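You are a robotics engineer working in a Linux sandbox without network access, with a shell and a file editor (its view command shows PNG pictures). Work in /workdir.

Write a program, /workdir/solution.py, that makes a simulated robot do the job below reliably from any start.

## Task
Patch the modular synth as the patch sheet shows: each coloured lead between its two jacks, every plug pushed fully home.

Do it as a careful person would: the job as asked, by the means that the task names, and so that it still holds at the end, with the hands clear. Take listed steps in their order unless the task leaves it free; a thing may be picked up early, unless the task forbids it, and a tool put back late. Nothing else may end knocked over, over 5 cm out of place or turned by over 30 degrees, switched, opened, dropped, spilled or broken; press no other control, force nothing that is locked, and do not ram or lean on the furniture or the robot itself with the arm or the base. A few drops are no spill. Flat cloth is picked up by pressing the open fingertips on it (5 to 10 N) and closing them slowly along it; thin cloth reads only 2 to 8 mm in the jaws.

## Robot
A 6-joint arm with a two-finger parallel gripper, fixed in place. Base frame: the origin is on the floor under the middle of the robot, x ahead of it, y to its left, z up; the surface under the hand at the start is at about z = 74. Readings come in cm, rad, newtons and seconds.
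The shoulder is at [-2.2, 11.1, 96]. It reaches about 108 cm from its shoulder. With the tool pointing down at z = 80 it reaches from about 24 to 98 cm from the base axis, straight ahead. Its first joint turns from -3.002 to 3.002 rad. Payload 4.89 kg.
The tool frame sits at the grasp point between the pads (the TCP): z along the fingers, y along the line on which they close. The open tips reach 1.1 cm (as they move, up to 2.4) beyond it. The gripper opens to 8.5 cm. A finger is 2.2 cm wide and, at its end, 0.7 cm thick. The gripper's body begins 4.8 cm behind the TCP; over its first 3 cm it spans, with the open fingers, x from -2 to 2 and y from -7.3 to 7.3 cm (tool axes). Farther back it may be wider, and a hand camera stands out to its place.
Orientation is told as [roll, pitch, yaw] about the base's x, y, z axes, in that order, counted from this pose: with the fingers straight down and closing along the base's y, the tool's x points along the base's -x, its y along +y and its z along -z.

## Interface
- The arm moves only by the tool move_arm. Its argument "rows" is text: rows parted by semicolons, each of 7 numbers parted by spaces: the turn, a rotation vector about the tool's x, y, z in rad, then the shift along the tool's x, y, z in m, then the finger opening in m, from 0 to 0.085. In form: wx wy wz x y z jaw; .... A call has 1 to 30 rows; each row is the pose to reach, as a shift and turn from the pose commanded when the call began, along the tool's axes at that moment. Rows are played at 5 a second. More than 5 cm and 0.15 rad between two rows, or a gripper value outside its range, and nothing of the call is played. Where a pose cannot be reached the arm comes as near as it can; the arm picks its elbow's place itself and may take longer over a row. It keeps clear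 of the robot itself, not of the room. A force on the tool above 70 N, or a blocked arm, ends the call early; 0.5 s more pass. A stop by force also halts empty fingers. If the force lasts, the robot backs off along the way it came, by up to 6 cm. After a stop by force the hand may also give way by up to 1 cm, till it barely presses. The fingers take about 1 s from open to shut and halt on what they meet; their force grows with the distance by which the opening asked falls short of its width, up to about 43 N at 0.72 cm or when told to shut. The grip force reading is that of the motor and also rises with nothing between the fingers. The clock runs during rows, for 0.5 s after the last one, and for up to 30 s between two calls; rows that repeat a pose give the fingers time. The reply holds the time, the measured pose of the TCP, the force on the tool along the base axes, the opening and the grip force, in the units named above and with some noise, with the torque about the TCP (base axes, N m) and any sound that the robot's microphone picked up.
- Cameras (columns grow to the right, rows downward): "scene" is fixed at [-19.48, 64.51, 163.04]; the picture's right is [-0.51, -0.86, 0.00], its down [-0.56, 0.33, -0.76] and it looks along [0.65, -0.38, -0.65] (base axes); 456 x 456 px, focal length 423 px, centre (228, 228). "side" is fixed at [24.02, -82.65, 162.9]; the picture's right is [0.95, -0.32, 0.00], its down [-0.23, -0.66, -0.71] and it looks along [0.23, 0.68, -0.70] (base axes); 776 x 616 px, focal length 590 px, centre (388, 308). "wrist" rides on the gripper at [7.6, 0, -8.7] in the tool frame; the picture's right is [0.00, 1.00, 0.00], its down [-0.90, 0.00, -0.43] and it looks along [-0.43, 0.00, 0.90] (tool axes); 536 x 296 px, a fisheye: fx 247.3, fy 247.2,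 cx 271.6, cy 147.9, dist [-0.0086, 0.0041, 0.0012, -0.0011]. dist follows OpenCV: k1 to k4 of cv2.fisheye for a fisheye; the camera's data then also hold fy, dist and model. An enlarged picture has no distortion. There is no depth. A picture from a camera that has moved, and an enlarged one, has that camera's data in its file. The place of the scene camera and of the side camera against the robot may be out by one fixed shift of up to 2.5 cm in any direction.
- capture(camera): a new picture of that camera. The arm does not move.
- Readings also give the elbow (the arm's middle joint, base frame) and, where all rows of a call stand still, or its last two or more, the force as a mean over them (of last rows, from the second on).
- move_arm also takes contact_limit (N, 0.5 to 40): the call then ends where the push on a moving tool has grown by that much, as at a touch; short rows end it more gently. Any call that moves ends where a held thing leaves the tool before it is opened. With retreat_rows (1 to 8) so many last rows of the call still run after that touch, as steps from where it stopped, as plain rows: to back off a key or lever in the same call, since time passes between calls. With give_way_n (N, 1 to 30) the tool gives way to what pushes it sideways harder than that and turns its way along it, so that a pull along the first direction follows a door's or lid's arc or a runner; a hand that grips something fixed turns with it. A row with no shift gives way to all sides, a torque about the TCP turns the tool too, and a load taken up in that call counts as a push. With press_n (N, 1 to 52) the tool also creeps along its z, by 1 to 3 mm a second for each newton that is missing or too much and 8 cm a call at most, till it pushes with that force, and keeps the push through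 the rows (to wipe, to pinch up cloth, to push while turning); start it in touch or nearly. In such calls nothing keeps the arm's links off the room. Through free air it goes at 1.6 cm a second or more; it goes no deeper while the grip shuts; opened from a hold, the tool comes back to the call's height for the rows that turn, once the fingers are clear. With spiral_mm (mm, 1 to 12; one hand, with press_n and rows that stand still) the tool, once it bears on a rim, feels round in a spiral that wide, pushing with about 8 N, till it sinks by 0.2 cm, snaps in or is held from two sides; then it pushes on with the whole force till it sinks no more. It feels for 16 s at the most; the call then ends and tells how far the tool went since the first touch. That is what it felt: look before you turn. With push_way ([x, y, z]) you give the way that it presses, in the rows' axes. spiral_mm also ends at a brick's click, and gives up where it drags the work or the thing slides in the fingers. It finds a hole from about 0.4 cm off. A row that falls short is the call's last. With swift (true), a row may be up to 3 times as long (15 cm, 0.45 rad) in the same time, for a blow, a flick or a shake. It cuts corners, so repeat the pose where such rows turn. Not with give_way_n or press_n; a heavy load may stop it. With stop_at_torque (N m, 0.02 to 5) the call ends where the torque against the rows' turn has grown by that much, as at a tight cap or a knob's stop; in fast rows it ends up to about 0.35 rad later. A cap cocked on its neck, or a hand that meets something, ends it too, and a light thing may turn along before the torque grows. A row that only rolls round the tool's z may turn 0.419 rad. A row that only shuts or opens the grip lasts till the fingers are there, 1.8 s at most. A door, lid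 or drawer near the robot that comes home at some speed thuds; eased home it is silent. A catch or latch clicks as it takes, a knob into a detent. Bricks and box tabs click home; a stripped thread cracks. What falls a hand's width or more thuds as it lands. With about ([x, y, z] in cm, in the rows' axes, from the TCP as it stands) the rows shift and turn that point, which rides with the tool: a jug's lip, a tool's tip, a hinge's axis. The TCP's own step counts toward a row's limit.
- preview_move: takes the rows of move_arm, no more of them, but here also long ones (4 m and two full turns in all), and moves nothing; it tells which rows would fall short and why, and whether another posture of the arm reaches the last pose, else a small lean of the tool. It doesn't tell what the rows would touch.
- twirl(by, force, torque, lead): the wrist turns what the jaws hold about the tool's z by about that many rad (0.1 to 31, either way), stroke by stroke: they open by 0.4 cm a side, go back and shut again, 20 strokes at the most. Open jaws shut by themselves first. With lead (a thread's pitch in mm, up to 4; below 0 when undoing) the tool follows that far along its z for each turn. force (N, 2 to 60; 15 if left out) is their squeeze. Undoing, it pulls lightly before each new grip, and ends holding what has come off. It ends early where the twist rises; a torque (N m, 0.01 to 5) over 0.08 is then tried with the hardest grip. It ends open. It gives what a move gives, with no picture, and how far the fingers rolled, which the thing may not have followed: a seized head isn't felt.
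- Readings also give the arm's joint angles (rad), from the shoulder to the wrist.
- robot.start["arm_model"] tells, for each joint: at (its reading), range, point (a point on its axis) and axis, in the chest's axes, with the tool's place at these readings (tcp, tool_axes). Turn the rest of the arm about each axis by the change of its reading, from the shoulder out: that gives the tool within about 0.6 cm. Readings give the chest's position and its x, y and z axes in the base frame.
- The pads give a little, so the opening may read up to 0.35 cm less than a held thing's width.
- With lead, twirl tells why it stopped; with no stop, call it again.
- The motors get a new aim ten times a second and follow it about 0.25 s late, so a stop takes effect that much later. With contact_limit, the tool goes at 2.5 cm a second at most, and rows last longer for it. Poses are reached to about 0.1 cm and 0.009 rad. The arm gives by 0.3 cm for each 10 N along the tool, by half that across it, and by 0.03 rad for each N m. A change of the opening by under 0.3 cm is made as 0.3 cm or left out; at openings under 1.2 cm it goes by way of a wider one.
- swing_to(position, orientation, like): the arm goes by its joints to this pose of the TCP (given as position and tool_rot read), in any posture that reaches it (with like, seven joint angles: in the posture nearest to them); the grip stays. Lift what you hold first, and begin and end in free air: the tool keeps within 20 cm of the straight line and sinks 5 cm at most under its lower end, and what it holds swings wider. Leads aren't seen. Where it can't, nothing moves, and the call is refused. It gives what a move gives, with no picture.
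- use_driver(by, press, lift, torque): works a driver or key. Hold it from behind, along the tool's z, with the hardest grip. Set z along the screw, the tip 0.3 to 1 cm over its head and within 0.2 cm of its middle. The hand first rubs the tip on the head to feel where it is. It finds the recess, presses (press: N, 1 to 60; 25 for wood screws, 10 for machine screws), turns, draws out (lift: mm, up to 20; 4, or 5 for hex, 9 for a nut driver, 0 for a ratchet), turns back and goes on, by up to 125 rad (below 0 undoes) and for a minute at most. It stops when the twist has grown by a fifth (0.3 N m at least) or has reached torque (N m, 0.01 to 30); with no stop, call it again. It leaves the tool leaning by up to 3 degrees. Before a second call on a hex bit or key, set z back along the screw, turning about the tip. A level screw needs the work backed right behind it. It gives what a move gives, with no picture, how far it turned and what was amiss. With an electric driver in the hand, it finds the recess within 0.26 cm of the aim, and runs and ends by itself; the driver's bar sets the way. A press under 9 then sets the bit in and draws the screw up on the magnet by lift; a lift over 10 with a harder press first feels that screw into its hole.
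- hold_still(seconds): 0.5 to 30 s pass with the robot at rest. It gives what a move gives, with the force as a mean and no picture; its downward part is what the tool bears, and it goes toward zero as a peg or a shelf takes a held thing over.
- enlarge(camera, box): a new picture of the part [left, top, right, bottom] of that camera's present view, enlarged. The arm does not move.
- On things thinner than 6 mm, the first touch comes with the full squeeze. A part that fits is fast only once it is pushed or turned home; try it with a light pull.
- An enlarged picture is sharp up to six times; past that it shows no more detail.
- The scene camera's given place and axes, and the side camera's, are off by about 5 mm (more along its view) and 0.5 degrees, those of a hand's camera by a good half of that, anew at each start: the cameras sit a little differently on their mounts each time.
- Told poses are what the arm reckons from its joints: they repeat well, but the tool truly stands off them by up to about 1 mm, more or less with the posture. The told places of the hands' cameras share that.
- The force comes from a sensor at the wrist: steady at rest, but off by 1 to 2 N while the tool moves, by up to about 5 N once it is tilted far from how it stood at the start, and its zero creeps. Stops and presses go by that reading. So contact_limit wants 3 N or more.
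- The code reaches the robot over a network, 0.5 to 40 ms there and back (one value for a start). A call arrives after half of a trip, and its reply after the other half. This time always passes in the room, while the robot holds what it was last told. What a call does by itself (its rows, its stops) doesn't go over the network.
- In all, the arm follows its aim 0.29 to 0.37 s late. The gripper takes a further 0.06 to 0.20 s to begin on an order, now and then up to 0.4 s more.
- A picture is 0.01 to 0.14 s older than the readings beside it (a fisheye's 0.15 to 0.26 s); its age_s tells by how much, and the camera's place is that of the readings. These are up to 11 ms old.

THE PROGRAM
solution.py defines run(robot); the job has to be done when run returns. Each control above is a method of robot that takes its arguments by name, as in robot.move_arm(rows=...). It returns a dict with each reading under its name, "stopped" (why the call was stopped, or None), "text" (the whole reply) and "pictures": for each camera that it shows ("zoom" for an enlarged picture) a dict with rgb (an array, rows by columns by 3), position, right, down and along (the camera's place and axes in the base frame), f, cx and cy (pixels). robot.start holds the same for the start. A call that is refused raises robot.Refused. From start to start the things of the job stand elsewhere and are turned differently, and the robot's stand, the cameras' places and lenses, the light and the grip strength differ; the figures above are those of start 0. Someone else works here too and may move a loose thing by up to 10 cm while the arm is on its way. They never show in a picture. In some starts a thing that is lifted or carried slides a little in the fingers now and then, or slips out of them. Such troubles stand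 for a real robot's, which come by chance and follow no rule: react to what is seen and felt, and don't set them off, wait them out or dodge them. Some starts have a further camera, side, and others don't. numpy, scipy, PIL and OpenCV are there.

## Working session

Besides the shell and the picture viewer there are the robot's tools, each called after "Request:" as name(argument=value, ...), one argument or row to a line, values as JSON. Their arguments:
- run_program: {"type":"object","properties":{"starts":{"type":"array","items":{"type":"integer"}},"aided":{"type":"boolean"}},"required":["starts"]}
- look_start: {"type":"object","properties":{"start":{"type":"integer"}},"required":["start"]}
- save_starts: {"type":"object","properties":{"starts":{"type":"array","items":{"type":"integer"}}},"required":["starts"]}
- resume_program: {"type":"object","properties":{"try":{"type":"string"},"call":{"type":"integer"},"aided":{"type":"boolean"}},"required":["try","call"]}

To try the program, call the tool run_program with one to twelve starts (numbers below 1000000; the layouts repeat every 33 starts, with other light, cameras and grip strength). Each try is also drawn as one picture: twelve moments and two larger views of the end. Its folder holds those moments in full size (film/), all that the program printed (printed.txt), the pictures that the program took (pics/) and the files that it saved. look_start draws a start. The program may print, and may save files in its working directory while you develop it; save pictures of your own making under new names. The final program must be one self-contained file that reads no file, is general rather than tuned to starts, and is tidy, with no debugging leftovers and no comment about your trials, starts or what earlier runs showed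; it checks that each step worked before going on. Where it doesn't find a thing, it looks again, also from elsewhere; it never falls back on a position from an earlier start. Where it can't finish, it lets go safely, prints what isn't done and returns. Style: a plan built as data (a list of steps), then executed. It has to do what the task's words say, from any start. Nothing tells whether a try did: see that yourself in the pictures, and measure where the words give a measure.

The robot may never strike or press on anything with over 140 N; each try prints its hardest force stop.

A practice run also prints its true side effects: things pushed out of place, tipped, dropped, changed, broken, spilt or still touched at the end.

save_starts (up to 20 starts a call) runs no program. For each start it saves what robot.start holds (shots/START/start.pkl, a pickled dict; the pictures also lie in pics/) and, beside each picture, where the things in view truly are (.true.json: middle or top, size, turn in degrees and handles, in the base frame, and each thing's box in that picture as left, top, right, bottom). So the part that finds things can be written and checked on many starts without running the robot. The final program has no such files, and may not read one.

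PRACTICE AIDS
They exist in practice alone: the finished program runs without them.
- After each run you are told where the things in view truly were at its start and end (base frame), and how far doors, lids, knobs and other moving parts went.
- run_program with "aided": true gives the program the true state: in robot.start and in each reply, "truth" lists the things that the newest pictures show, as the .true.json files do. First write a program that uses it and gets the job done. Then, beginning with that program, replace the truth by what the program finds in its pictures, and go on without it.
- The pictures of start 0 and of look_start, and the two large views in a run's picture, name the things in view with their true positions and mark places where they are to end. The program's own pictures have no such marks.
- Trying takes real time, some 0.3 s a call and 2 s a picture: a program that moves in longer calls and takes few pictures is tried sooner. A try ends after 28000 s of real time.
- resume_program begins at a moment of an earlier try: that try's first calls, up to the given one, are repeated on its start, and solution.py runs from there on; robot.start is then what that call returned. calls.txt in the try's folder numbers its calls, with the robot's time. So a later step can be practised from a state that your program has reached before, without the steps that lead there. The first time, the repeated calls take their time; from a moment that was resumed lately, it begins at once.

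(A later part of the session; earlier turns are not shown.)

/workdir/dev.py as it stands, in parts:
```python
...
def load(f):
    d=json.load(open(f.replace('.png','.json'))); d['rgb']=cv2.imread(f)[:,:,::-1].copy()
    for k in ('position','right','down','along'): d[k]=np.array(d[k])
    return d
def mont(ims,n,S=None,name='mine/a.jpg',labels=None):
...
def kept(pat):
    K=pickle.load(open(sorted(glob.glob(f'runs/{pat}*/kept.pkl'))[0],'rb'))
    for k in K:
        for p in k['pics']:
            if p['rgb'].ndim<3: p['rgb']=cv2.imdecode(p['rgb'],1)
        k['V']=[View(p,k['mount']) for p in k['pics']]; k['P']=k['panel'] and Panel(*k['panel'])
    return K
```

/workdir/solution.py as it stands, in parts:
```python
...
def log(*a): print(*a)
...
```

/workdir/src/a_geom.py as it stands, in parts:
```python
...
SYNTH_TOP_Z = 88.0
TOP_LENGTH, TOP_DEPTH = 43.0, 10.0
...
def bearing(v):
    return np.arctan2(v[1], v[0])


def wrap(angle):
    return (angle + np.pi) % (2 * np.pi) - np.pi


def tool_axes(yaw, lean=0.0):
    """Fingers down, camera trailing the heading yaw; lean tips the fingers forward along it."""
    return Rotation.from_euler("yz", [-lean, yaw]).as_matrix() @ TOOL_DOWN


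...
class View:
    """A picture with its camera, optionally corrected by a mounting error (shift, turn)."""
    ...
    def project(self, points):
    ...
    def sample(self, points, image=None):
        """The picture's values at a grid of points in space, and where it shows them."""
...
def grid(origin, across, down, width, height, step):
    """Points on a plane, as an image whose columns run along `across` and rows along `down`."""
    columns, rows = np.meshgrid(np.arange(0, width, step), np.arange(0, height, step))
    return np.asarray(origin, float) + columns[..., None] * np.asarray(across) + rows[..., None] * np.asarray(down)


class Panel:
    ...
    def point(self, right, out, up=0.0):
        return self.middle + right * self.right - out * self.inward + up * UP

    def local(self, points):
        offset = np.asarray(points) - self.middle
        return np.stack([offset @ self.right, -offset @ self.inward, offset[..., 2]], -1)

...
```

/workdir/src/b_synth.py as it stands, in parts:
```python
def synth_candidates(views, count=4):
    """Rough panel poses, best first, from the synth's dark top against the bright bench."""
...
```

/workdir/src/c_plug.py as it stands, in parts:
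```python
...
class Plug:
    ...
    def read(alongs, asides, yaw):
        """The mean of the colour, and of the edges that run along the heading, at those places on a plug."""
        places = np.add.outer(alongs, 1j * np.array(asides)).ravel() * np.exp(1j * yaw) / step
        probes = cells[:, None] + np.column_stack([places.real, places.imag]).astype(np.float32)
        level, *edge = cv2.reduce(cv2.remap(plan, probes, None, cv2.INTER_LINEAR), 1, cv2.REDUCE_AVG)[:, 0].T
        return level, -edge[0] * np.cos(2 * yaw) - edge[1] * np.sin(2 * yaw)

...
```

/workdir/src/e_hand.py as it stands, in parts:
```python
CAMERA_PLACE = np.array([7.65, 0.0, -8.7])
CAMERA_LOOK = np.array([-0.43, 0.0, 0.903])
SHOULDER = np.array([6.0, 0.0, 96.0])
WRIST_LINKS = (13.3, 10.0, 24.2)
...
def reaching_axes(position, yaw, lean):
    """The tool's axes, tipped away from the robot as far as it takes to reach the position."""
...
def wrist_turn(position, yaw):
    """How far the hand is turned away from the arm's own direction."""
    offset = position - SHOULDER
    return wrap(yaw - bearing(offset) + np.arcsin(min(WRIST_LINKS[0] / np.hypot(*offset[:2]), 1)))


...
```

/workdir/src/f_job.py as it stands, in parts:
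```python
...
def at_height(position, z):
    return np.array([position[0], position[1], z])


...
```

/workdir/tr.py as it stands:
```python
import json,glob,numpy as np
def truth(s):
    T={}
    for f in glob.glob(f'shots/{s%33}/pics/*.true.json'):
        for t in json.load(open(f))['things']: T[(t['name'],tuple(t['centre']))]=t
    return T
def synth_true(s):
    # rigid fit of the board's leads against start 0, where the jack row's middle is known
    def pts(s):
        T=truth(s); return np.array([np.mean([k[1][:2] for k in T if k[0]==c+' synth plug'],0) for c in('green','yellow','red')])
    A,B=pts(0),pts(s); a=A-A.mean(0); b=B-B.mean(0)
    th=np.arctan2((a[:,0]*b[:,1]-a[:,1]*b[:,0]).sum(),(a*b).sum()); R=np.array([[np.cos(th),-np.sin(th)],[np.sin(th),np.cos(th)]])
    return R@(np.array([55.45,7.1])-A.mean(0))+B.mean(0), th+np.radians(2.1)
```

```bash
cd /workdir && head -3 runs/025_start119/printed.txt | cut -c1-1500; tail -n +3 runs/025_start119/printed.txt | sed -E 's/no clear posture.*//; s/, [0-9]+, [0-9, ]*\(/ (/; s/would fall short://' | cut -c1-140
```

```text
[ 20.93  49.26 115.55] [1.012, 0.012, 0.0, 1.527, 1.539, 1.571, 1.012]
{'at': [1.01299, 0.01187, 0.0, 1.52716, 1.53955, 1.5708, 1.01264], 'range': [[-2.96706, 2.96706], [-1.65806, 1.95477], [0.0, 0.0], [0.03491, 2.86234], [-1.15192, 4.76475], [-2.96706, 2.96706], [-3.05433, 3.05433]], 'point': [[6.0, 0.0, 0.0], [-5.71, 7.31, 0.0], [-5.71, 7.31, 0.0], [5.67, 0.8, 42.5], [26.41, 34.04, 43.74], [15.64, 40.76, 43.74], [20.93, 49.25, 33.75]], 'axis': [[0.0, 0.0, 1.0], [-0.8484, 0.5293, 0.0], [0.0, 0.0, 0.0], [-0.8484, 0.5293, 0.0], [0.8484, -0.5293, 0.0], [-0.5293, -0.8484, -0.0006], [0.0003, 0.0005, -1.0]], 'slides': [False, False, False, False, False, False, False], 'tcp': [20.94, 49.26, 19.55],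 'tool_axes': [[-1.0, -0.0004, -0.0003], [-0.0004, 1.0, 0.0005], [0.0003, 0.0005, -1.0]]}
127 0.25 -40 every row is in reach
127 0.25 -40 every row is in reach
127 0.25 0 every row is in reach
127 0.25 30 every row is in reach
127 0.25 50 every row is in reach
127 0.25 70  row 8 (row 8: the arm would meet the robot's body; short by 2.6 cm and 0.0 rad; another posture of the arm reaches the last pos
127 0.25 90  row 8 (row 8: the arm would meet the robot's body; short by 2.9 cm and 0.0 rad; another posture of the arm reaches the last pos
127 0.25 110  row 6 (row 6: the arm would meet the robot's body; short by 2.1 cm and 0.0 rad; another posture of the arm reaches the last po
127 0.0 -40 every row is in reach
127 0.0 0 every row is in reach
127 0.0 30 every row is in reach
127 0.0 50 every row is in reach
127 0.0 70  row 10 (row 10: the arm would meet the robot's body; short by 1.9 cm and 0.0 rad; 
127 0.0 90  row 10 (row 10: the arm would meet the robot's body; short by 2.0 cm and 0.0 rad; another posture of the arm reaches the last po
127 0.0 110  row 8 (row 8: the arm would meet the robot's body; short by 1.4 cm and 0.0 rad; another posture of the arm reaches the last pos
118 0.0 -40 every row is in reach
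118 0.0 0 every row is in reach
118 0.0 30 every row is in reach
118 0.0 50 every row is in reach
118 0.0 70  row 9 (row 9: the arm would meet the robot's body; short by 1.3 cm and 0.0 rad; 
118 0.0 90  row 9 (row 9: the arm would meet the robot's body; short by 1.6 cm and 0.0 rad; another posture of the arm reaches the last pose
118 0.0 110  row 7 (row 7: the arm would meet the robot's body; short by 0.6 cm and 0.0 rad; another posture of the arm reaches the last pos
102 0.0 -40 every row is in reach
102 0.0 0 every row is in reach
102 0.0 30 every row is in reach
102 0.0 50 every row is in reach
102 0.0 70  row 10 (row 10: the arm would meet the robot's body; short by 3.1 cm and 0.0 rad; 
102 0.0 90  row 9 (row 9: the arm would meet the robot's body; short by 0.4 cm and 0.0 rad; 
102 0.0 110  row 8 (row 8: the arm would meet the robot's body; short by 1.9 cm and 0.0 rad; 
98 0.5 -40  row 1 (row 1: the arm would meet the robot's body; short by 76.6 cm and 0.681 rad; 
98 0.5 0  row 13, 14 (row 13: the arm would meet the robot's body; short by 1.4 cm and 0.0 rad; 
98 0.5 30  row 13, 14 (row 13: the arm would meet the robot's body; short by 1.4 cm and 0.0 rad; 
98 0.5 50  row 13, 14 (row 13: the arm would meet the robot's body; short by 1.4 cm and 0.0 rad; 
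98 0.5 70  row 8 (row 8: the arm would meet the robot's body; short by 2.3 cm and 0.0 rad; 
98 0.5 90  row 8 (row 8: the arm would meet the robot's body; short by 2.9 cm and 0.0 rad; 
98 0.5 110  row 7 (row 7: the arm would meet the robot's body; short by 3.3 cm and 0.0 rad; 
80 0.0 -40  row 13, 14 (row 13: the arm would meet the robot's body; short by 0.4 cm and 0.0 rad; 
80 0.0 0  row 13, 14 (row 13: the arm would meet the robot's body; short by 0.4 cm and 0.0 rad; 
80 0.0 30  row 13, 14 (row 13: the arm would meet the robot's body; short by 0.4 cm and 0.0 rad; 
80 0.0 50  row 13, 14 (row 13: the arm would meet the robot's body; short by 0.4 cm and 0.0 rad; 
80 0.0 70  row 13, 14 (row 13: the arm would meet the robot's body; short by 0.4 cm and 0.0 rad; 
80 0.0 90  row 13, 14 (row 13: the arm would meet the robot's body; short by 0.4 cm and 0.0 rad; 
80 0.0 110  row 13, 14 (row 13: the arm would meet the robot's body; short by 0.5 cm and 0.0 rad; 
```

```bash
cd /workdir && cat lay.py | head -30; cat dev.py; ls shots | head -50 | tr '\n' ' '
```

```text
import json,glob,numpy as np
for s in range(33):
    T={}
    for f in glob.glob(f'shots/{s}/pics/*.true.json'):
        for t in json.load(open(f))['things']:
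            T[(t['name'],tuple(t['centre']))]=t
    out=[]
    L={k[0].split()[0]:np.array(k[1]) for k in T if 'lead' in k[0]}
    d=L['green']-L['yellow']; yaw=np.degrees(np.arctan2(d[1],d[0]))-90
    for c in ('blue','orange','yellow','green'):
        P=np.array([k[1] for k in T if k[0]==c+' synth plug']); m=P.mean(0); d=m-L[c]
        out.append(f"{c} r{np.hypot(P[:,0],P[:,1]).max():.0f} z{m[2]:.1f} dir{np.degrees(np.arctan2(d[1],d[0]))-yaw:.0f} rel{(np.degrees(np.arctan2(d[1],d[0])-np.arctan2(m[1],m[0]))+180)%360-180:.0f}")
    print(s,f'yaw{yaw:.1f}',' | '.join(out))
import pickle,glob,json,sys
for _f in sorted(glob.glob('src/*.py')): exec(compile(open(_f).read(),_f,'exec'))
from tr import *
def load(f):
    d=json.load(open(f.replace('.png','.json'))); d['rgb']=cv2.imread(f)[:,:,::-1].copy()
    for k in ('position','right','down','along'): d[k]=np.array(d[k])
    return d
def mont(ims,n,S=None,name='mine/a.jpg',labels=None):
    S=S or min(536,1600//n); out=[]
    for i,im in enumerate(ims):
        if im.ndim==2: im=cv2.cvtColor((np.clip(im,0,1)*255).astype(np.uint8) if im.dtype!=np.uint8 else im,cv2.COLOR_GRAY2RGB)
        s=S/max(im.shape[:2]); im=cv2.resize(im[:,:,::-1],None,fx=s,fy=s,interpolation=cv2.INTER_AREA)
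        o=np.zeros((S,S,3),np.uint8); o[:im.shape[0],:im.shape[1]]=im[:S,:S]
        if labels: cv2.putText(o,str(labels[i]),(3,14),0,0.5,(255,0,255),2)
        out.append(o)
    while len(out)%n: out.append(out[0]*0)
    cv2.imwrite(name,np.vstack([np.hstack(out[i:i+n]) for i in range(0,len(out),n)]),[1,90])
def kept(pat):
    K=pickle.load(open(sorted(glob.glob(f'runs/{pat}*/kept.pkl'))[0],'rb'))
    for k in K:
        for p in k['pics']:
            if p['rgb'].ndim<3: p['rgb']=cv2.imdecode(p['rgb'],1)
        k['V']=[View(p,k['mount']) for p in k['pics']]; k['P']=k['panel'] and Panel(*k['panel'])
    return K
0 1 10 11 12 13 14 15 16 17 18 19 2 20 21 22 23 24 25 26 27 28 29 3 30 31 32 33 34 35 4 5 6 7 8 9 
```

```bash
cd /workdir && cat > lay2.py <<'EOF'
exec(open('dev.py').read())
def wr(p,yaw,lean):
    ax=reaching_axes(p,yaw,lean); w=p-WRIST_LINKS[2]*ax[:,2]-SHOULDER
    return np.hypot(*w[:2]),np.degrees(bearing(w))
for s in range(33):
    T={}
    for f in glob.glob(f'shots/{s}/pics/*.true.json'):
        for t in json.load(open(f))['things']: T[(t['name'],tuple(t['centre']))]=t
    L={k[0].split()[0]:np.array(k[1]) for k in T if 'lead' in k[0]}
    d=L['green']-L['yellow']; yaw=np.arctan2(d[1],d[0])-np.pi/2
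    st=pickle.load(open(f'shots/{s}/start.pkl','rb'))
    V=[View(p) for n,p in st['pictures'].items() if n!='wrist']
    c=synth_candidates(V,3)
    mid=(L['green']+L['yellow'])/2
    best=min(range(3),key=lambda i:np.linalg.norm((c[i].middle-mid)[:2]))
    P=c[best]; hp=np.array(st['position'])-SHOULDER
    def aim(t,d,y,l): return t-tool_axes(y,l)@(CAMERA_PLACE+d*CAMERA_LOOK),y,l
    poses=[aim(P.middle,36,P.yaw,.52),aim(P.middle,42,P.yaw,.62),aim(P.point(-14,0),22,P.yaw,.52),(P.point(0,0,28),P.yaw,np.radians(42)),aim(at_height(P.point(-46,0),75)+4*P.inward,46,P.yaw,-.15)]
    print(s,len(V),f'hand r{np.hypot(*hp[:2]):.0f} b{np.degrees(bearing(hp)):.0f} | cand{best} d{np.linalg.norm((P.middle-mid)[:2]):.0f} r{np.hypot(*(P.middle-SHOULDER)[:2]):.0f} b{np.degrees(bearing(P.middle-SHOULDER)):.0f} yaw{np.degrees(yaw):.0f} |',' '.join('%.0f/%.0f'%wr(*p) for p in poses))
EOF
python3 lay2.py
```

```text
0 2 hand r52 b51 | cand0 d1 r52 b7 yaw2 | 22/12 13/17 37/31 36/9 72/47
1 2 hand r42 b28 | cand0 d2 r67 b44 yaw44 | 36/44 28/44 50/60 51/44 82/78
2 2 hand r51 b25 | cand0 d1 r52 b9 yaw0 | 22/21 14/35 39/35 36/13 75/46
3 2 hand r57 b39 | cand0 d2 r53 b10 yaw0 | 23/23 15/36 40/35 37/14 76/46
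4 2 hand r54 b78 | cand0 d1 r68 b47 yaw47 | 37/45 28/45 50/62 52/46 81/81
5 2 hand r42 b64 | cand0 d1 r74 b43 yaw47 | 43/40 34/38 55/56 57/42 82/76
6 2 hand r45 b0 | cand0 d3 r58 b39 yaw45 | 28/29 19/21 38/56 42/36 68/81
7 2 hand r56 b39 | cand0 d3 r64 b48 yaw45 | 33/54 25/59 49/68 48/51 82/82
8 2 hand r42 b71 | cand0 d1 r60 b50 yaw45 | 30/57 22/62 46/71 44/53 80/85
9 2 hand r46 b30 | cand0 d2 r59 b43 yaw45 | 29/40 20/37 42/61 43/42 74/82
10 2 hand r50 b3 | cand0 d4 r58 b39 yaw44 | 28/33 19/28 40/57 42/37 71/79
11 2 hand r50 b74 | cand0 d2 r62 b41 yaw45 | 32/37 23/35 44/57 46/39 76/78
12 2 hand r49 b37 | cand0 d1 r53 b40 yaw46 | 23/33 14/25 35/61 37/38 67/83
13 2 hand r59 b16 | cand0 d2 r58 b48 yaw45 | 27/51 19/54 42/69 42/49 76/86
14 2 hand r58 b62 | cand0 d1 r59 b42 yaw46 | 28/35 20/30 40/59 43/40 71/82
15 2 hand r53 b73 | cand0 d0 r59 b46 yaw45 | 28/49 19/52 43/67 42/47 76/83
16 2 hand r50 b-6 | cand0 d3 r75 b40 yaw45 | 45/38 36/36 57/53 59/39 82/72
17 2 hand r44 b63 | cand0 d2 r70 b47 yaw45 | 39/48 31/49 53/63 54/48 82/80
18 2 hand r44 b35 | cand0 d2 r59 b40 yaw45 | 28/35 20/31 41/57 43/38 72/79
19 2 hand r48 b46 | cand0 d1 r59 b45 yaw45 | 28/44 19/43 42/64 42/45 74/83
20 2 hand r48 b59 | cand0 d1 r63 b51 yaw45 | 33/56 24/60 48/70 47/53 82/85
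21 2 hand r39 b36 | cand0 d1 r63 b37 yaw45 | 34/27 26/20 43/51 48/33 71/76
22 2 hand r44 b44 | cand0 d2 r60 b44 yaw44 | 29/43 21/43 43/63 44/44 76/81
23 2 hand r41 b38 | cand0 d1 r60 b37 yaw45 | 30/29 22/22 40/53 44/34 70/78
24 2 hand r48 b80 | cand0 d2 r69 b43 yaw45 | 39/41 30/39 51/58 53/42 82/77
25 2 hand r59 b77 | cand0 d3 r67 b37 yaw45 | 37/30 29/25 47/50 51/34 76/74
26 2 hand r50 b13 | cand0 d2 r72 b50 yaw45 | 42/53 33/55 56/66 56/51 83/81
27 2 hand r56 b91 | cand0 d2 r61 b45 yaw45 | 31/44 22/43 44/63 45/45 77/82
28 2 hand r49 b10 | cand0 d2 r66 b53 yaw45 | 36/61 27/66 52/72 50/56 83/85
29 2 hand r45 b89 | cand0 d2 r74 b43 yaw45 | 43/41 34/40 55/57 57/43 82/76
30 2 hand r59 b34 | cand0 d1 r73 b50 yaw45 | 43/53 34/56 58/65 57/51 83/80
31 2 hand r50 b20 | cand0 d4 r71 b39 yaw44 | 41/33 32/30 52/51 55/36 80/73
32 2 hand r45 b54 | cand0 d1 r69 b42 yaw45 | 38/38 30/35 50/56 53/41 79/78
```

Request:
save_starts(
  starts=[119,200,201,202,203,204,205,206,207,208,209,210,211,212,213,214,215,216,217,218],
)

```text
shots/119: start.pkl, pics/000_scene.true.json, pics/000_wrist.true.json, pics/000_side.true.json
shots/200: start.pkl, pics/000_scene.true.json, pics/000_wrist.true.json, pics/000_side.true.json
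shots/201: start.pkl, pics/000_scene.true.json, pics/000_wrist.true.json, pics/000_side.true.json
shots/202: start.pkl, pics/000_scene.true.json, pics/000_wrist.true.json, pics/000_side.true.json
shots/203: start.pkl, pics/000_scene.true.json, pics/000_wrist.true.json, pics/000_side.true.json
shots/204: start.pkl, pics/000_scene.true.json, pics/000_wrist.true.json, pics/000_side.true.json
shots/205: start.pkl, pics/000_scene.true.json, pics/000_wrist.true.json, pics/000_side.true.json
shots/206: start.pkl, pics/000_scene.true.json, pics/000_wrist.true.json, pics/000_side.true.json
shots/207: start.pkl, pics/000_scene.true.json, pics/000_wrist.true.json, pics/000_side.true.json
shots/208: start.pkl, pics/000_scene.true.json, pics/000_wrist.true.json, pics/000_side.true.json
shots/209: start.pkl, pics/000_scene.true.json, pics/000_wrist.true.json, pics/000_side.true.json
shots/210: start.pkl, pics/000_scene.true.json, pics/000_wrist.true.json, pics/000_side.true.json
shots/211: start.pkl, pics/000_scene.true.json, pics/000_wrist.true.json, pics/000_side.true.json
shots/212: start.pkl, pics/000_scene.true.json, pics/000_wrist.true.json, pics/000_side.true.json
shots/213: start.pkl, pics/000_scene.true.json, pics/000_wrist.true.json, pics/000_side.true.json
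shots/214: start.pkl, pics/000_scene.true.json, pics/000_wrist.true.json, pics/000_side.true.json
shots/215: start.pkl, pics/000_scene.true.json, pics/000_wrist.true.json, pics/000_side.true.json
shots/216: start.pkl, pics/000_scene.true.json, pics/000_wrist.true.json, pics/000_side.true.json
shots/217: start.pkl, pics/000_scene.true.json, pics/000_wrist.true.json, pics/000_side.true.json
shots/218: start.pkl, pics/000_scene.true.json, pics/000_wrist.true.json, pics/000_side.true.json
```

Request:
save_starts(
  starts=[219,220,221,222,223,224,225,226,227,228,229,230,231,232,233,234,235,236,237,238],
)

```text
shots/219: start.pkl, pics/000_scene.true.json, pics/000_wrist.true.json, pics/000_side.true.json
shots/220: start.pkl, pics/000_scene.true.json, pics/000_wrist.true.json, pics/000_side.true.json
shots/221: start.pkl, pics/000_scene.true.json, pics/000_wrist.true.json, pics/000_side.true.json
shots/222: start.pkl, pics/000_scene.true.json, pics/000_wrist.true.json, pics/000_side.true.json
shots/223: start.pkl, pics/000_scene.true.json, pics/000_wrist.true.json, pics/000_side.true.json
shots/224: start.pkl, pics/000_scene.true.json, pics/000_wrist.true.json, pics/000_side.true.json
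shots/225: start.pkl, pics/000_scene.true.json, pics/000_wrist.true.json, pics/000_side.true.json
shots/226: start.pkl, pics/000_scene.true.json, pics/000_wrist.true.json, pics/000_side.true.json
shots/227: start.pkl, pics/000_scene.true.json, pics/000_wrist.true.json, pics/000_side.true.json
shots/228: start.pkl, pics/000_scene.true.json, pics/000_wrist.true.json, pics/000_side.true.json
shots/229: start.pkl, pics/000_scene.true.json, pics/000_wrist.true.json, pics/000_side.true.json
shots/230: start.pkl, pics/000_scene.true.json, pics/000_wrist.true.json, pics/000_side.true.json
shots/231: start.pkl, pics/000_scene.true.json, pics/000_wrist.true.json, pics/000_side.true.json
shots/232: start.pkl, pics/000_scene.true.json, pics/000_wrist.true.json, pics/000_side.true.json
shots/233: start.pkl, pics/000_scene.true.json, pics/000_wrist.true.json, pics/000_side.true.json
shots/234: start.pkl, pics/000_scene.true.json, pics/000_wrist.true.json, pics/000_side.true.json
shots/235: start.pkl, pics/000_scene.true.json, pics/000_wrist.true.json, pics/000_side.true.json
shots/236: start.pkl, pics/000_scene.true.json, pics/000_wrist.true.json, pics/000_side.true.json
shots/237: start.pkl, pics/000_scene.true.json, pics/000_wrist.true.json, pics/000_side.true.json
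shots/238: start.pkl, pics/000_scene.true.json, pics/000_wrist.true.json, pics/000_side.true.json
```

```bash
cd /workdir && cat > cand.py <<'EOF'
exec(open('dev.py').read())
import os
bad=[]
for s in sorted(int(x) for x in os.listdir('shots')):
    T={}
    for f in glob.glob(f'shots/{s}/pics/*.true.json'):
        for t in json.load(open(f))['things']: T[(t['name'],tuple(t['centre']))]=t
    L={k[0].split()[0]:np.array(k[1]) for k in T if 'lead' in k[0]}
    st=pickle.load(open(f'shots/{s}/start.pkl','rb'))
    mid=(L['green']+L['yellow'])/2; out=[]
    for names in (('scene','side'),('scene',)):
        V=[View(p) for n,p in st['pictures'].items() if n in names]
        c=synth_candidates(V,4)
        d=[np.linalg.norm((x.middle-mid)[:2]) for x in c]
        out.append(f"cand{np.argmin(d)} d{min(d):.0f} top r{np.hypot(*(c[0].middle-SHOULDER)[:2]):.0f} b{np.degrees(bearing(c[0].middle-SHOULDER)):.0f}" if d[0]>6 else '')
    hp=np.array(st['position'])-SHOULDER
    if any(out): print(s,list(st['pictures']),f'hand r{np.hypot(*hp[:2]):.0f} b{np.degrees(bearing(hp)):.0f}',out)
st=pickle.load(open(f'shots/119/start.pkl','rb')); ims=[]
V=[View(p) for n,p in st['pictures'].items() if n!='wrist']; c=synth_candidates(V,3)
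for n,p in st['pictures'].items():
    v=View(p); im=v.rgb.copy()
    for i,x in enumerate(c):
        q=v.project([x.point(a,b,3.3) for a,b in ((-21,0),(21,0),(21,-10),(-21,-10))]).astype(np.int32)
        cv2.polylines(im,[q],True,[(255,0,0),(0,255,0),(0,0,255)][i],1)
    ims.append(im)
mont(ims,3)
EOF
python3 cand.py
```

```text
34 ['scene', 'wrist', 'side'] hand r49 b53 ['', 'cand1 d5 top r91 b34']
119 ['scene', 'wrist', 'side'] hand r51 b73 ['cand1 d0 top r74 b105', 'cand1 d0 top r78 b102']
201 ['scene', 'wrist', 'side'] hand r45 b30 ['cand1 d2 top r41 b110', '']
```

View /workdir/mine/a.jpg

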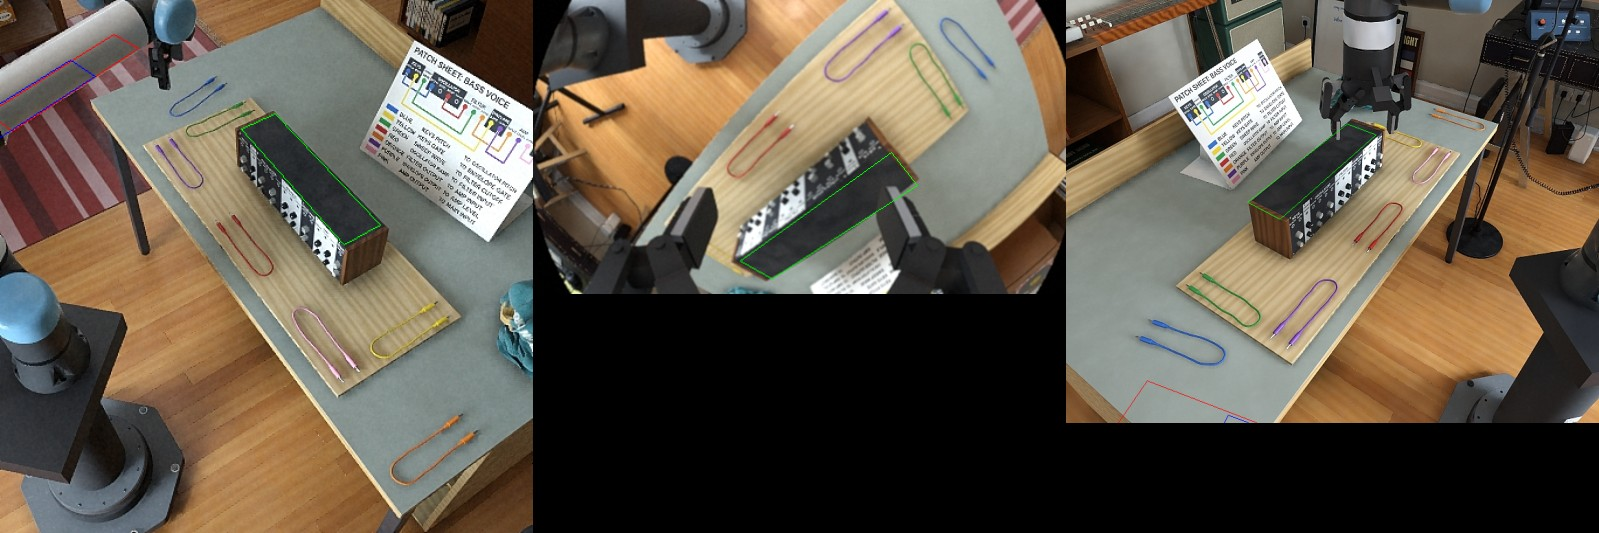

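```bash
cd /workdir && cat > cand2.py <<'EOF'
exec(open('dev.py').read())
import os
def cands(views, prior, count=3, rmin=40):
    points = grid([-60, -120, SYNTH_TOP_Z], [1, 0, 0], [0, 1, 0], 190, 240, 1.0)
    total, weight = np.zeros(points.shape[:2]), np.zeros(points.shape[:2])
    for view in views:
        smooth = cv2.GaussianBlur(view.rgb, (0, 0), 1.0).astype(np.float32)
        rgb, seen = view.sample(points, smooth)
        value = rgb.max(-1)
        colourful = (value - rgb.min(-1)) / (value + 20)
        bright = np.percentile(smooth.max(-1), 75)
        total += seen * np.clip((0.75 - value / bright) * 6, 0, 1) * np.clip((0.4 - colourful) * 6, 0, 1)
        weight += seen
    reach = np.hypot(points[..., 0], points[..., 1])
    dark = ((total+0.4*prior)/(weight+prior)).astype(np.float32)
    x, y = np.meshgrid(np.arange(-32, 33), np.arange(-32, 33))
    yaws = np.radians(np.arange(0, 180, 4))
    scores = []
    for yaw in yaws:
        depth, length = np.abs(x * np.cos(yaw) + y * np.sin(yaw)), np.abs(y * np.cos(yaw) - x * np.sin(yaw))
        outside = np.maximum(depth - TOP_DEPTH / 2, length - TOP_LENGTH / 2)
        top, rim = np.clip(0.5 - outside, 0, 1), np.clip(outside, 0, 1) * np.clip(6 - outside, 0, 1)
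        score = cv2.filter2D(dark, -1, (top / top.sum() - rim / rim.sum()).astype(np.float32))
        scores.append(np.where((reach > rmin) & (reach < 105), score, -1))
    return points,np.max(scores,0)
res={}
for s in sorted(int(x) for x in os.listdir('shots')):
    T={}
    for f in glob.glob(f'shots/{s}/pics/*.true.json'):
        for t in json.load(open(f))['things']: T[(t['name'],tuple(t['centre']))]=t
    L={k[0].split()[0]:np.array(k[1]) for k in T if 'lead' in k[0]}
    st=pickle.load(open(f'shots/{s}/start.pkl','rb'))
    mid=(L['green']+L['yellow'])/2
    P=st['pictures']; w=P['wrist']; w=w|{"rgb": w["rgb"][:int(w["cy"] + 0.14 * w["f"])]}
    for names in (('scene','side'),('scene',)):
      for wrist in (0,1):
        for prior in (1e-3,1.0):
            V=[View(p) for n,p in P.items() if n in names]+[View(w)]*wrist
            pts,b=cands(V,prior,rmin=48); near=np.linalg.norm((pts-mid)[...,:2],axis=-1)
            res.setdefault((names,wrist,prior),[]).append((b[near<9].max()/b[near>20].max(),s))
for k,v in res.items(): print(k,[f'{s}:{r:.2f}' for r,s in sorted(v)[:7]])
EOF
time python3 cand2.py
```

```text
(('scene', 'side'), 0, 0.001) ['119:0.99', '201:1.00', '11:1.03', '206:1.10', '226:1.12', '32:1.13', '7:1.13']
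(('scene', 'side'), 0, 1.0) ['32:1.13', '230:1.25', '119:1.26', '201:1.34', '11:1.37', '226:1.41', '203:1.43']
(('scene', 'side'), 1, 0.001) ['119:0.96', '201:1.00', '11:1.03', '34:1.04', '206:1.10', '226:1.12', '32:1.15']
(('scene', 'side'), 1, 1.0) ['32:1.13', '119:1.24', '230:1.31', '201:1.35', '11:1.37', '34:1.37', '226:1.40']
(('scene',), 0, 0.001) ['119:0.91', '34:0.94', '235:1.05', '203:1.07', '32:1.08', '14:1.11', '206:1.18']
(('scene',), 0, 1.0) ['119:0.91', '34:0.94', '235:1.05', '203:1.07', '32:1.08', '14:1.11', '206:1.18']
(('scene',), 1, 0.001) ['119:0.84', '34:0.93', '32:0.98', '14:1.09', '235:1.10', '206:1.18', '209:1.19']
(('scene',), 1, 1.0) ['119:0.87', '32:1.00', '34:1.01', '235:1.11', '206:1.18', '33:1.19', '14:1.21']
real	1m33.678s
user	1m26.954s
sys	0m1.116s
```

```bash
cd /workdir && ls runs/024_start111/film runs/024_start111/pics | head -40; python3 - <<'EOF'
import cv2
im=cv2.imread('runs/024_start111/film.png'); print(im.shape); s=1600/im.shape[1]; cv2.imwrite('mine/a.jpg',cv2.resize(im,None,fx=s,fy=s,interpolation=cv2.INTER_AREA))
EOF
```

```text
runs/024_start111/film:
00_0s.png
01_39s.png
02_97s.png
03_146s.png
04_223s.png
05_319s.png
06_456s.png
07_671s.png
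08_943s.png
09_1104s.png
10_1290s.png
11_1464s.png

runs/024_start111/pics:
000_scene.json
000_scene.png
000_side.json
000_side.png
000_wrist.json
000_wrist.png
004_wrist.json
004_wrist.png
006_zoom.json
006_zoom.png
009_zoom.json
009_zoom.png
011_zoom.json
011_zoom.png
013_zoom.json
013_zoom.png
016_zoom.json
016_zoom.png
018_zoom.json
018_zoom.png
021_zoom.json
021_zoom.png
023_zoom.json
023_zoom.png
026_zoom.json
(1000, 1280, 3)
```

View /workdir/mine/a.jpg

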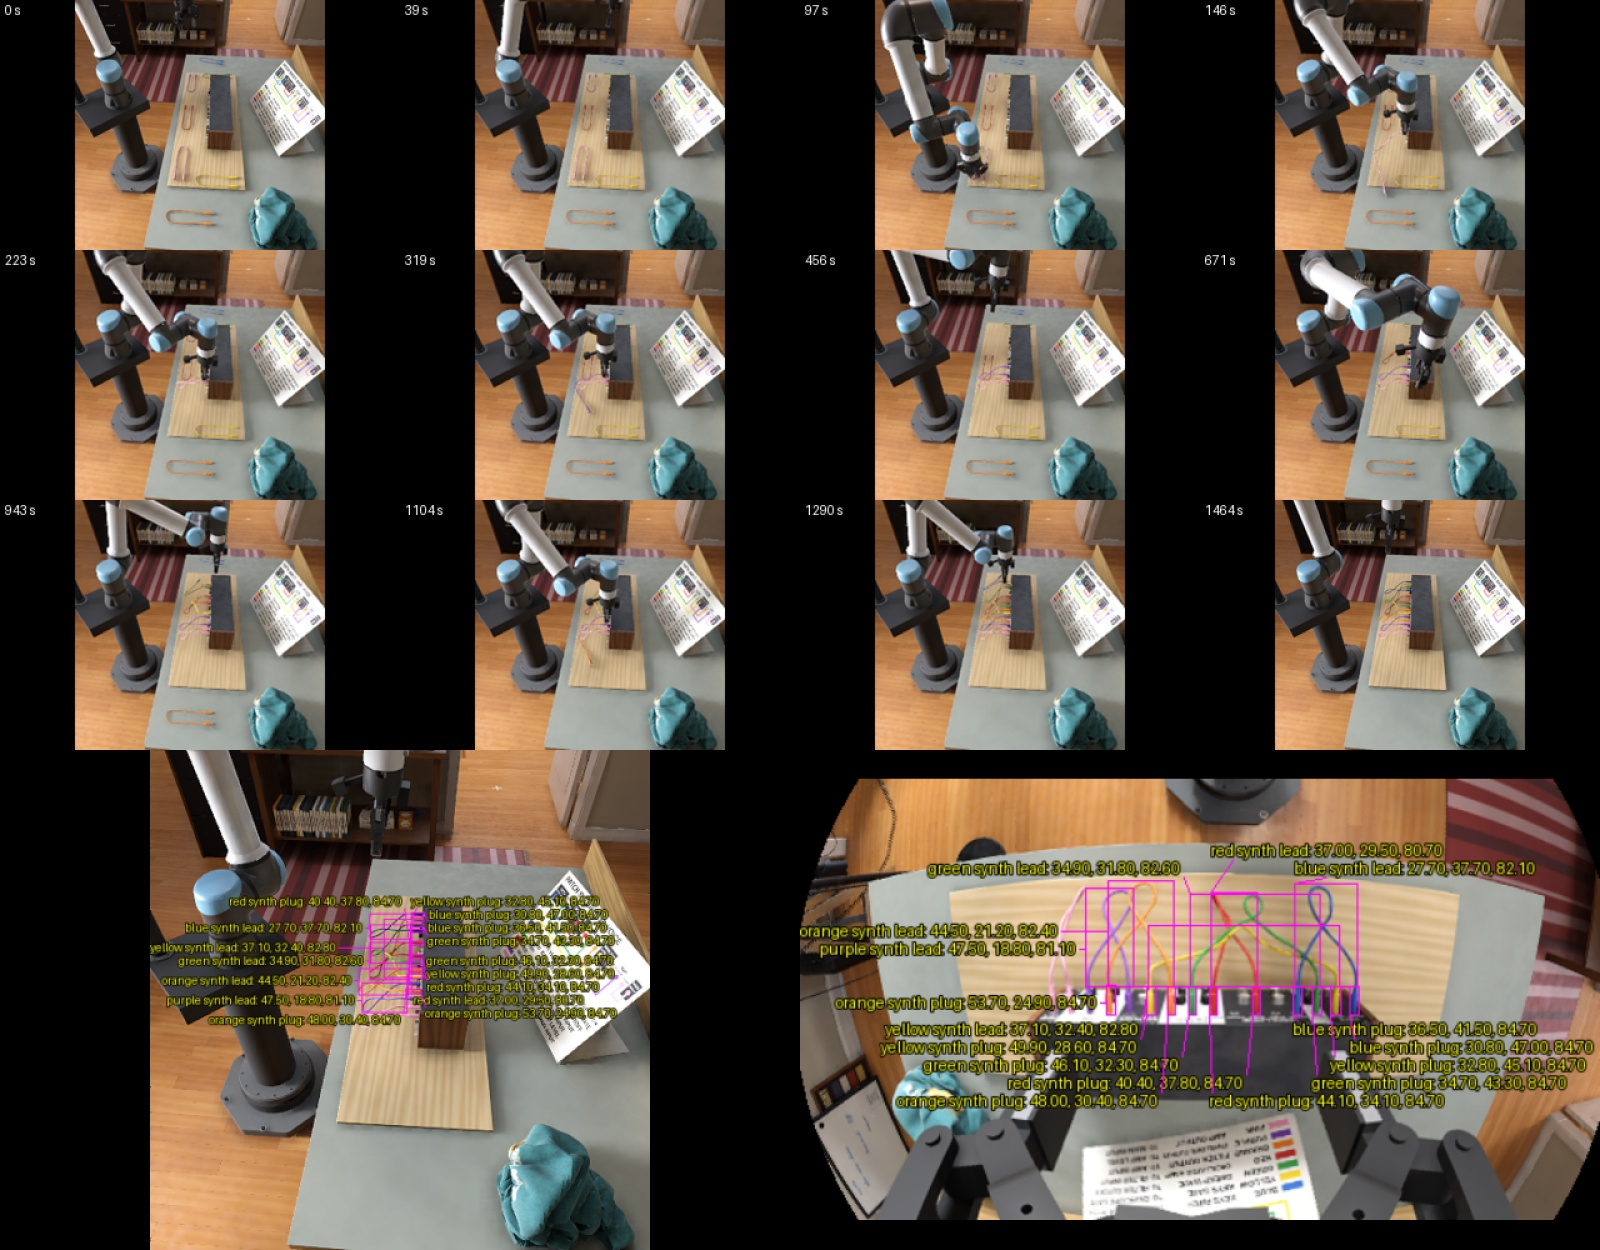

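```bash
cd /workdir && sed -n 512,545p runs/024_start111/calls.txt | tr '\n' '|'; echo; grep -n -A14 "^# 71 " runs/024_start111/log.txt | cut -c1-260; python3 - <<'EOF'
exec(open('dev.py').read())
K=kept('024_start111')
for i in range(70,80):
    k=K[i]; P=k['P']; p,a=k['pose']
    print(i,k['name'],np.round(P.local(p),1),np.round(p,1),'yaw',round(np.degrees(wrap(bearing(a[:,1])-np.pi/2-P.yaw))),'turn',round(wrist_turn(p,bearing(a[:,1])-np.pi/2),2),[np.round(P.local(v.position),1) for v in k['V']])
EOF
```

```text
512 1122.8 s move_arm|513 1122.8 s enlarge|514 1124.9 s move_arm|515 1127.7 s move_arm|516 1127.8 s enlarge|517 1133.2 s move_arm|518 1133.2 s enlarge|519 1135.4 s move_arm|520 1135.5 s enlarge|521 1142.0 s move_arm|522 1142.1 s enlarge|523 1144.3 s move_arm|524 1144.3 s enlarge|525 1146.3 s move_arm|526 1152.9 s move_arm|527 1155.1 s move_arm|528 1155.1 s enlarge|529 1158.2 s move_arm|530 1158.2 s enlarge|531 1161.3 s move_arm|532 1161.3 s enlarge|533 1163.6 s move_arm|534 1163.6 s enlarge|535 1167.9 s move_arm|536 1168.0 s enlarge|537 1170.0 s move_arm|538 1170.0 s enlarge|539 1172.4 s move_arm|540 1175.5 s move_arm|541 1175.5 s enlarge|542 1178.7 s move_arm|543 1181.3 s move_arm|544 1182.6 s move_arm|545 1183.8 s move_arm|
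215:# 71 wide 1127.70 call 516
216-# 72 nearorange 1135.40 call 520
217-orange
218-# 73 nearorange 1144.30 call 524
219-orange
220-# 74 wide 1155.10 call 528
221-# 75 wide 1158.20 call 530
222-# 76 wide 1161.30 call 532
223-# 77 wide 1163.60 call 534
224-# 78 nearorange 1170.00 call 538
225-orange [[30.61 8.66 -9.35] [-66.06 -0.33] [1.00 0.96]]
226-option 0.00 0
227-# 79 lastorange 1175.50 call 541
228-last look [1.00] [1.00 0.96 1.00] [-0.11 0.09 0.22] [0.00 0.01 0.02] 1.02
229-pinch False [-0.10 -0.04 0.00]
70 check [15.9 -2.2 11.2] [58.8 24.4 95.9] yaw 0 turn 0.6 [array([ 7.7,  5.4, 20.3]), array([15.6,  5.4, 20.2])]
71 wide [35.9  9.1 24.7] [ 65.3   2.4 109.3] yaw 0 turn 0.98 [array([35.5, 15.4, 34.7])]
72 nearorange [28.6  2.6 10.5] [64.6 12.3 95.2] yaw -61 turn -0.25 [array([27.6, 16.7, 19.6]), array([21.7,  6. , 19.5])]
73 nearorange [-0.2  4.9 10.6] [42.3 30.5 95.2] yaw -176 turn -2.69 [array([11.7, -3.5, 19.5]), array([-0.3, -2.7, 19.6])]
74 wide [35.9  9.1 24.5] [ 65.3   2.4 109.2] yaw 0 turn 0.99 [array([35.5, 15.4, 34.5])]
75 wide [35.9  9.1 24.5] [ 65.4   2.4 109.2] yaw 0 turn 0.99 [array([35.7, 15.5, 34.5])]
76 wide [35.9  9.  24.5] [ 65.4   2.5 109.2] yaw 0 turn 0.99 [array([35.6, 15.2, 34.6])]
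77 wide [35.9  9.1 24.5] [ 65.4   2.4 109.2] yaw 0 turn 0.99 [array([35.6, 15.4, 34.5])]
78 nearorange [29.7  2.4 10.6] [65.5 11.6 95.2] yaw -71 turn -0.41 [array([26.3, 16. , 19.5]), array([22.4,  4.7, 19.5])]
79 lastorange [30.4  8.7 -1.3] [61.6  6.6 83.3] yaw -66 turn -0.23 [array([23.3, 11.6,  7.7])]
```

```bash
cd /workdir && python3 - <<'EOF'
import re
c=[l.split() for l in open('runs/024_start111/calls.txt')]
t=[float(x[1]) for x in c]; d=[b-a for a,b in zip([0]+t,t)]
marks={int(m[2]):m[1] for m in re.finditer(r'# \d+ (\w+) [\d.]+ call (\d+)',open('runs/024_start111/log.txt').read())}
out=''
for i,x in enumerate(c):
    if x[3]=='move_arm': out+=f'{d[i]:.1f} '
    if i+1 in marks:
        out+=f'<{marks[i+1]}@{i+1}> '
        if marks[i+1]=='check': out+='\n'
print(out)
EOF
grep -E "pinch|width" runs/024_start111/log.txt | paste - - | cut -c1-150
```

```text
1.9 4.1 3.2 <row@5> 2.5 2.2 2.2 3.2 3.1 2.3 2.3 3.3 <ref@21> 1.6 2.8 4.0 <wide@26> 14.9 <wide@28> 13.1 <wide@30> 10.1 <wide@32> 5.8 2.0 <nearpink@36> 2.6 3.0 <lastpink@39> 3.2 2.8 1.3 2.2 3.2 5.5 5.0 <pre@47> <heldpink@48> 3.9 1.2 1.3 1.2 1.2 1.3 1.2 1.2 1.6 1.3 1.6 1.2 4.5 4.4 4.4 4.4 4.5 1.2 1.6 1.7 1.4 1.8 2.1 <check@73> 
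2.5 3.2 <wide@76> 5.8 2.3 <nearpink@80> 2.6 3.2 <lastpink@83> 3.2 2.5 1.2 1.8 19.2 <pre@89> <heldpink@90> 3.9 1.2 1.2 1.3 1.2 1.2 1.3 1.2 1.4 1.2 1.9 1.2 4.4 4.4 4.5 4.4 1.2 1.9 1.6 1.4 1.9 2.0 <check@114> 
2.3 4.2 <wide@117> 5.3 2.0 <nearpurple@121> 2.8 3.1 <lastpurple@124> 3.2 2.7 1.3 1.8 3.8 6.3 6.0 <pre@132> <heldpurple@133> 3.9 1.2 1.2 1.3 1.2 1.2 1.2 1.3 1.2 1.6 1.3 1.8 1.2 4.5 4.4 4.4 1.2 1.7 1.6 1.4 1.8 1.8 <check@157> 
2.3 3.2 <wide@160> 4.4 2.1 <nearpurple@164> 2.2 3.1 <lastpurple@167> 3.2 2.4 1.2 1.8 16.4 <pre@173> <heldpurple@174> 3.9 1.2 1.2 1.2 1.3 1.2 1.2 1.3 1.4 1.2 1.6 1.3 4.4 4.4 4.5 4.4 4.4 4.4 4.5 4.4 1.2 1.9 1.6 1.4 1.9 1.8 <check@202> 
2.3 2.6 <wide@205> 5.2 2.1 <nearred@209> 4.0 2.6 <lastred@212> 3.1 2.6 1.2 1.8 21.2 6.3 6.2 <pre@220> <heldred@221> 3.9 1.2 1.2 1.3 1.2 1.2 1.3 1.2 1.2 1.4 1.3 1.6 1.2 4.5 4.4 4.4 1.3 1.4 1.6 1.4 1.9 1.9 <check@245> 
1.6 2.8 <wide@248> 5.6 2.2 <nearred@252> 2.3 3.0 <lastred@255> 3.2 2.6 1.2 1.9 18.6 <pre@261> <heldred@262> 3.9 1.2 1.2 1.2 1.3 1.4 1.2 1.3 1.2 1.2 1.4 1.5 1.2 1.2 1.3 1.2 1.2 1.3 1.6 1.4 1.6 1.3 4.4 4.4 4.5 4.4 4.4 1.3 1.6 1.6 1.4 1.9 2.0 <check@297> 
3.8 3.8 <wide@300> 4.1 2.0 <nearyellow@304> 2.9 3.2 <lastyellow@307> 3.1 2.7 1.2 2.0 3.9 6.6 6.0 <pre@315> <heldyellow@316> 3.9 1.2 1.3 1.2 1.2 1.2 1.3 1.2 1.9 1.2 1.6 1.2 4.5 4.4 4.4 4.5 4.4 1.2 1.9 1.6 1.4 1.9 1.8 <check@341> 
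2.6 2.8 <wide@344> 5.5 2.0 <nearyellow@348> 2.3 3.1 <lastyellow@351> 3.2 2.8 1.2 1.8 21.0 <pre@357> <heldyellow@358> 3.8 1.2 1.2 1.2 1.3 1.2 1.2 1.3 1.2 1.4 1.2 1.7 1.2 4.4 4.5 4.4 1.2 1.9 1.6 1.4 1.9 2.0 <check@382> 
2.2 3.9 <wide@385> 3.1 2.0 <neargreen@389> 2.5 3.0 <lastgreen@392> 3.2 2.4 1.3 1.6 3.4 2.7 5.4 <pre@400> <heldgreen@401> 3.8 1.2 1.3 1.2 1.2 1.3 1.2 1.2 1.3 1.4 1.2 1.9 1.2 4.4 4.5 4.4 4.4 4.4 4.5 1.2 1.8 1.7 1.4 1.8 2.0 <check@428> 
3.1 2.8 <wide@431> 4.6 2.2 <neargreen@435> 2.3 3.1 <lastgreen@438> 3.2 2.6 1.2 1.9 20.4 <pre@444> <heldgreen@445> 3.8 1.2 1.3 1.2 1.2 1.3 1.2 1.2 1.3 1.8 1.2 1.7 1.2 4.4 4.4 4.5 4.4 1.2 1.9 1.6 1.4 1.9 1.8 <check@470> 
2.2 4.4 <wide@473> 3.9 2.0 <nearorange@477> 4.5 3.4 <lastorange@480> 3.2 2.3 1.3 1.8 3.4 2.4 5.3 <pre@488> <heldorange@489> 3.8 1.2 1.3 1.2 1.2 1.2 1.3 1.2 1.4 1.3 1.6 1.2 4.4 4.5 4.4 4.4 1.3 1.4 1.6 1.5 1.8 1.9 <check@513> 
2.1 2.8 <wide@516> 5.4 2.2 <nearorange@520> 6.5 2.2 <nearorange@524> 2.0 6.6 2.2 <wide@528> 3.1 <wide@530> 3.1 <wide@532> 2.3 <wide@534> 4.3 2.0 <nearorange@538> 2.4 3.1 <lastorange@541> 3.2 2.6 1.3 1.2 18.7 <pre@547> <heldorange@548> 3.9 1.2 1.2 1.3 1.2 1.2 1.2 1.3 1.4 1.2 1.7 1.2 4.4 4.5 4.4 4.4 1.2 2.1 1.6 1.5 1.8 2.0 <check@572> 
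2.3 4.3 <wide@575> 3.3 2.3 <nearblue@579> 2.9 3.2 <lastblue@582> 3.3 2.4 1.2 1.9 3.4 2.2 5.1 <pre@590> <heldblue@591> 3.8 1.2 1.3 1.2 1.2 1.3 1.2 1.2 1.5 1.2 1.6 1.3 4.4 4.4 4.4 1.3 2.0 1.7 1.4 1.8 2.1 <check@614> 
2.3 3.3 <wide@617> 4.6 2.0 <nearblue@621> 2.3 3.0 <lastblue@624> 3.2 2.8 1.2 1.8 18.3 <pre@630> <heldblue@631> 3.9 1.2 1.2 1.3 1.2 1.2 1.2 1.3 1.2 1.8 1.3 1.6 1.2 4.5 4.4 4.4 4.5 1.2 2.0 1.7 1.4 1.8 1.8 <check@656> 
2.4 2.0 <check@660> 
3.3 2.1 <check@664> 
2.4 2.1 <check@668> 
2.1 2.0 <check@672> 
2.3 1.8 <check@676> 
2.6 1.8 <check@680> 
2.6 1.9 <check@684> 
2.6 2.1 <check@688> 
2.1 2.6 <end@691> 1.7 1.2 
pinch False [0.02 -0.00 -0.01]	width 0.94 [-1.60 0.00 2.02] [-1.00 -0.00 0.00]
width 0.94 [-1.57 -0.00 1.91] [-1.00 -0.00 0.00]	pinch True [0.06 0.06 -0.11]
width 0.91 [-1.55 0.00 1.99] [-1.00 0.00 0.00]	width 0.91 [-1.69 0.00 1.95] [-1.00 -0.00 0.00]
pinch True [-0.02 0.01 -0.07]	width 0.94 [-1.52 0.00 2.04] [-1.00 0.00 0.00]
width 0.91 [-1.63 0.00 1.86] [-1.00 -0.00 -0.01]	pinch True [0.06 -0.05 0.01]
width 0.94 [-1.56 -0.00 2.12] [-1.00 -0.00 -0.00]	width 0.94 [-1.63 0.00 1.93] [-1.00 -0.00 0.00]
pinch True [0.03 -0.00 -0.09]	width 0.94 [-1.57 0.00 2.00] [-1.00 -0.00 -0.00]
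width 0.94 [-1.66 0.00 1.96] [-1.00 0.00 0.00]	pinch True [0.04 0.02 -0.05]
width 0.94 [-1.55 0.00 2.01] [-1.00 -0.00 -0.08]	width 0.94 [-1.62 0.00 1.90] [-1.00 0.00 0.00]
pinch False [0.05 -0.07 -0.07]	width 0.94 [-1.56 -0.00 1.95] [-1.00 -0.00 -0.00]
width 0.94 [-1.57 -0.00 1.93] [-1.00 0.00 -0.00]	pinch False [0.01 -0.00 -0.07]
width 0.91 [-1.57 -0.00 1.95] [-1.00 0.00 0.00]	width 0.91 [-1.61 0.00 1.87] [-1.00 0.00 0.00]
pinch True [-0.05 0.01 -0.01]	width 0.94 [-1.54 -0.00 2.11] [-1.00 0.00 0.00]
width 0.94 [-1.58 0.00 1.92] [-1.00 0.00 0.00]	pinch False [0.04 -0.01 -0.08]
width 0.91 [-1.53 -0.00 1.95] [-1.00 -0.00 0.01]	width 0.91 [-1.51 0.00 1.96] [-1.00 -0.00 0.00]
pinch True [-0.00 -0.01 -0.04]	width 0.94 [-1.57 -0.00 2.09] [-1.00 0.00 0.01]
width 0.94 [-1.63 -0.00 1.84] [-1.00 -0.00 -0.00]	pinch False [-0.10 -0.04 0.00]
width 0.91 [-1.58 -0.00 2.03] [-1.00 -0.00 -0.00]	width 0.94 [-1.68 0.00 1.93] [-1.00 0.00 0.00]
pinch True [-0.03 0.01 -0.06]	width 0.94 [-1.57 -0.00 2.03] [-1.00 -0.00 -0.00]
width 0.94 [-1.57 0.00 1.93] [-1.00 0.00 -0.00]	pinch True [-0.05 -0.00 -0.07]
width 0.94 [-1.49 0.00 2.07] [-1.00 -0.00 -0.00]	width 0.94 [-1.49 0.00 1.86] [-1.00 -0.00 0.01]
```

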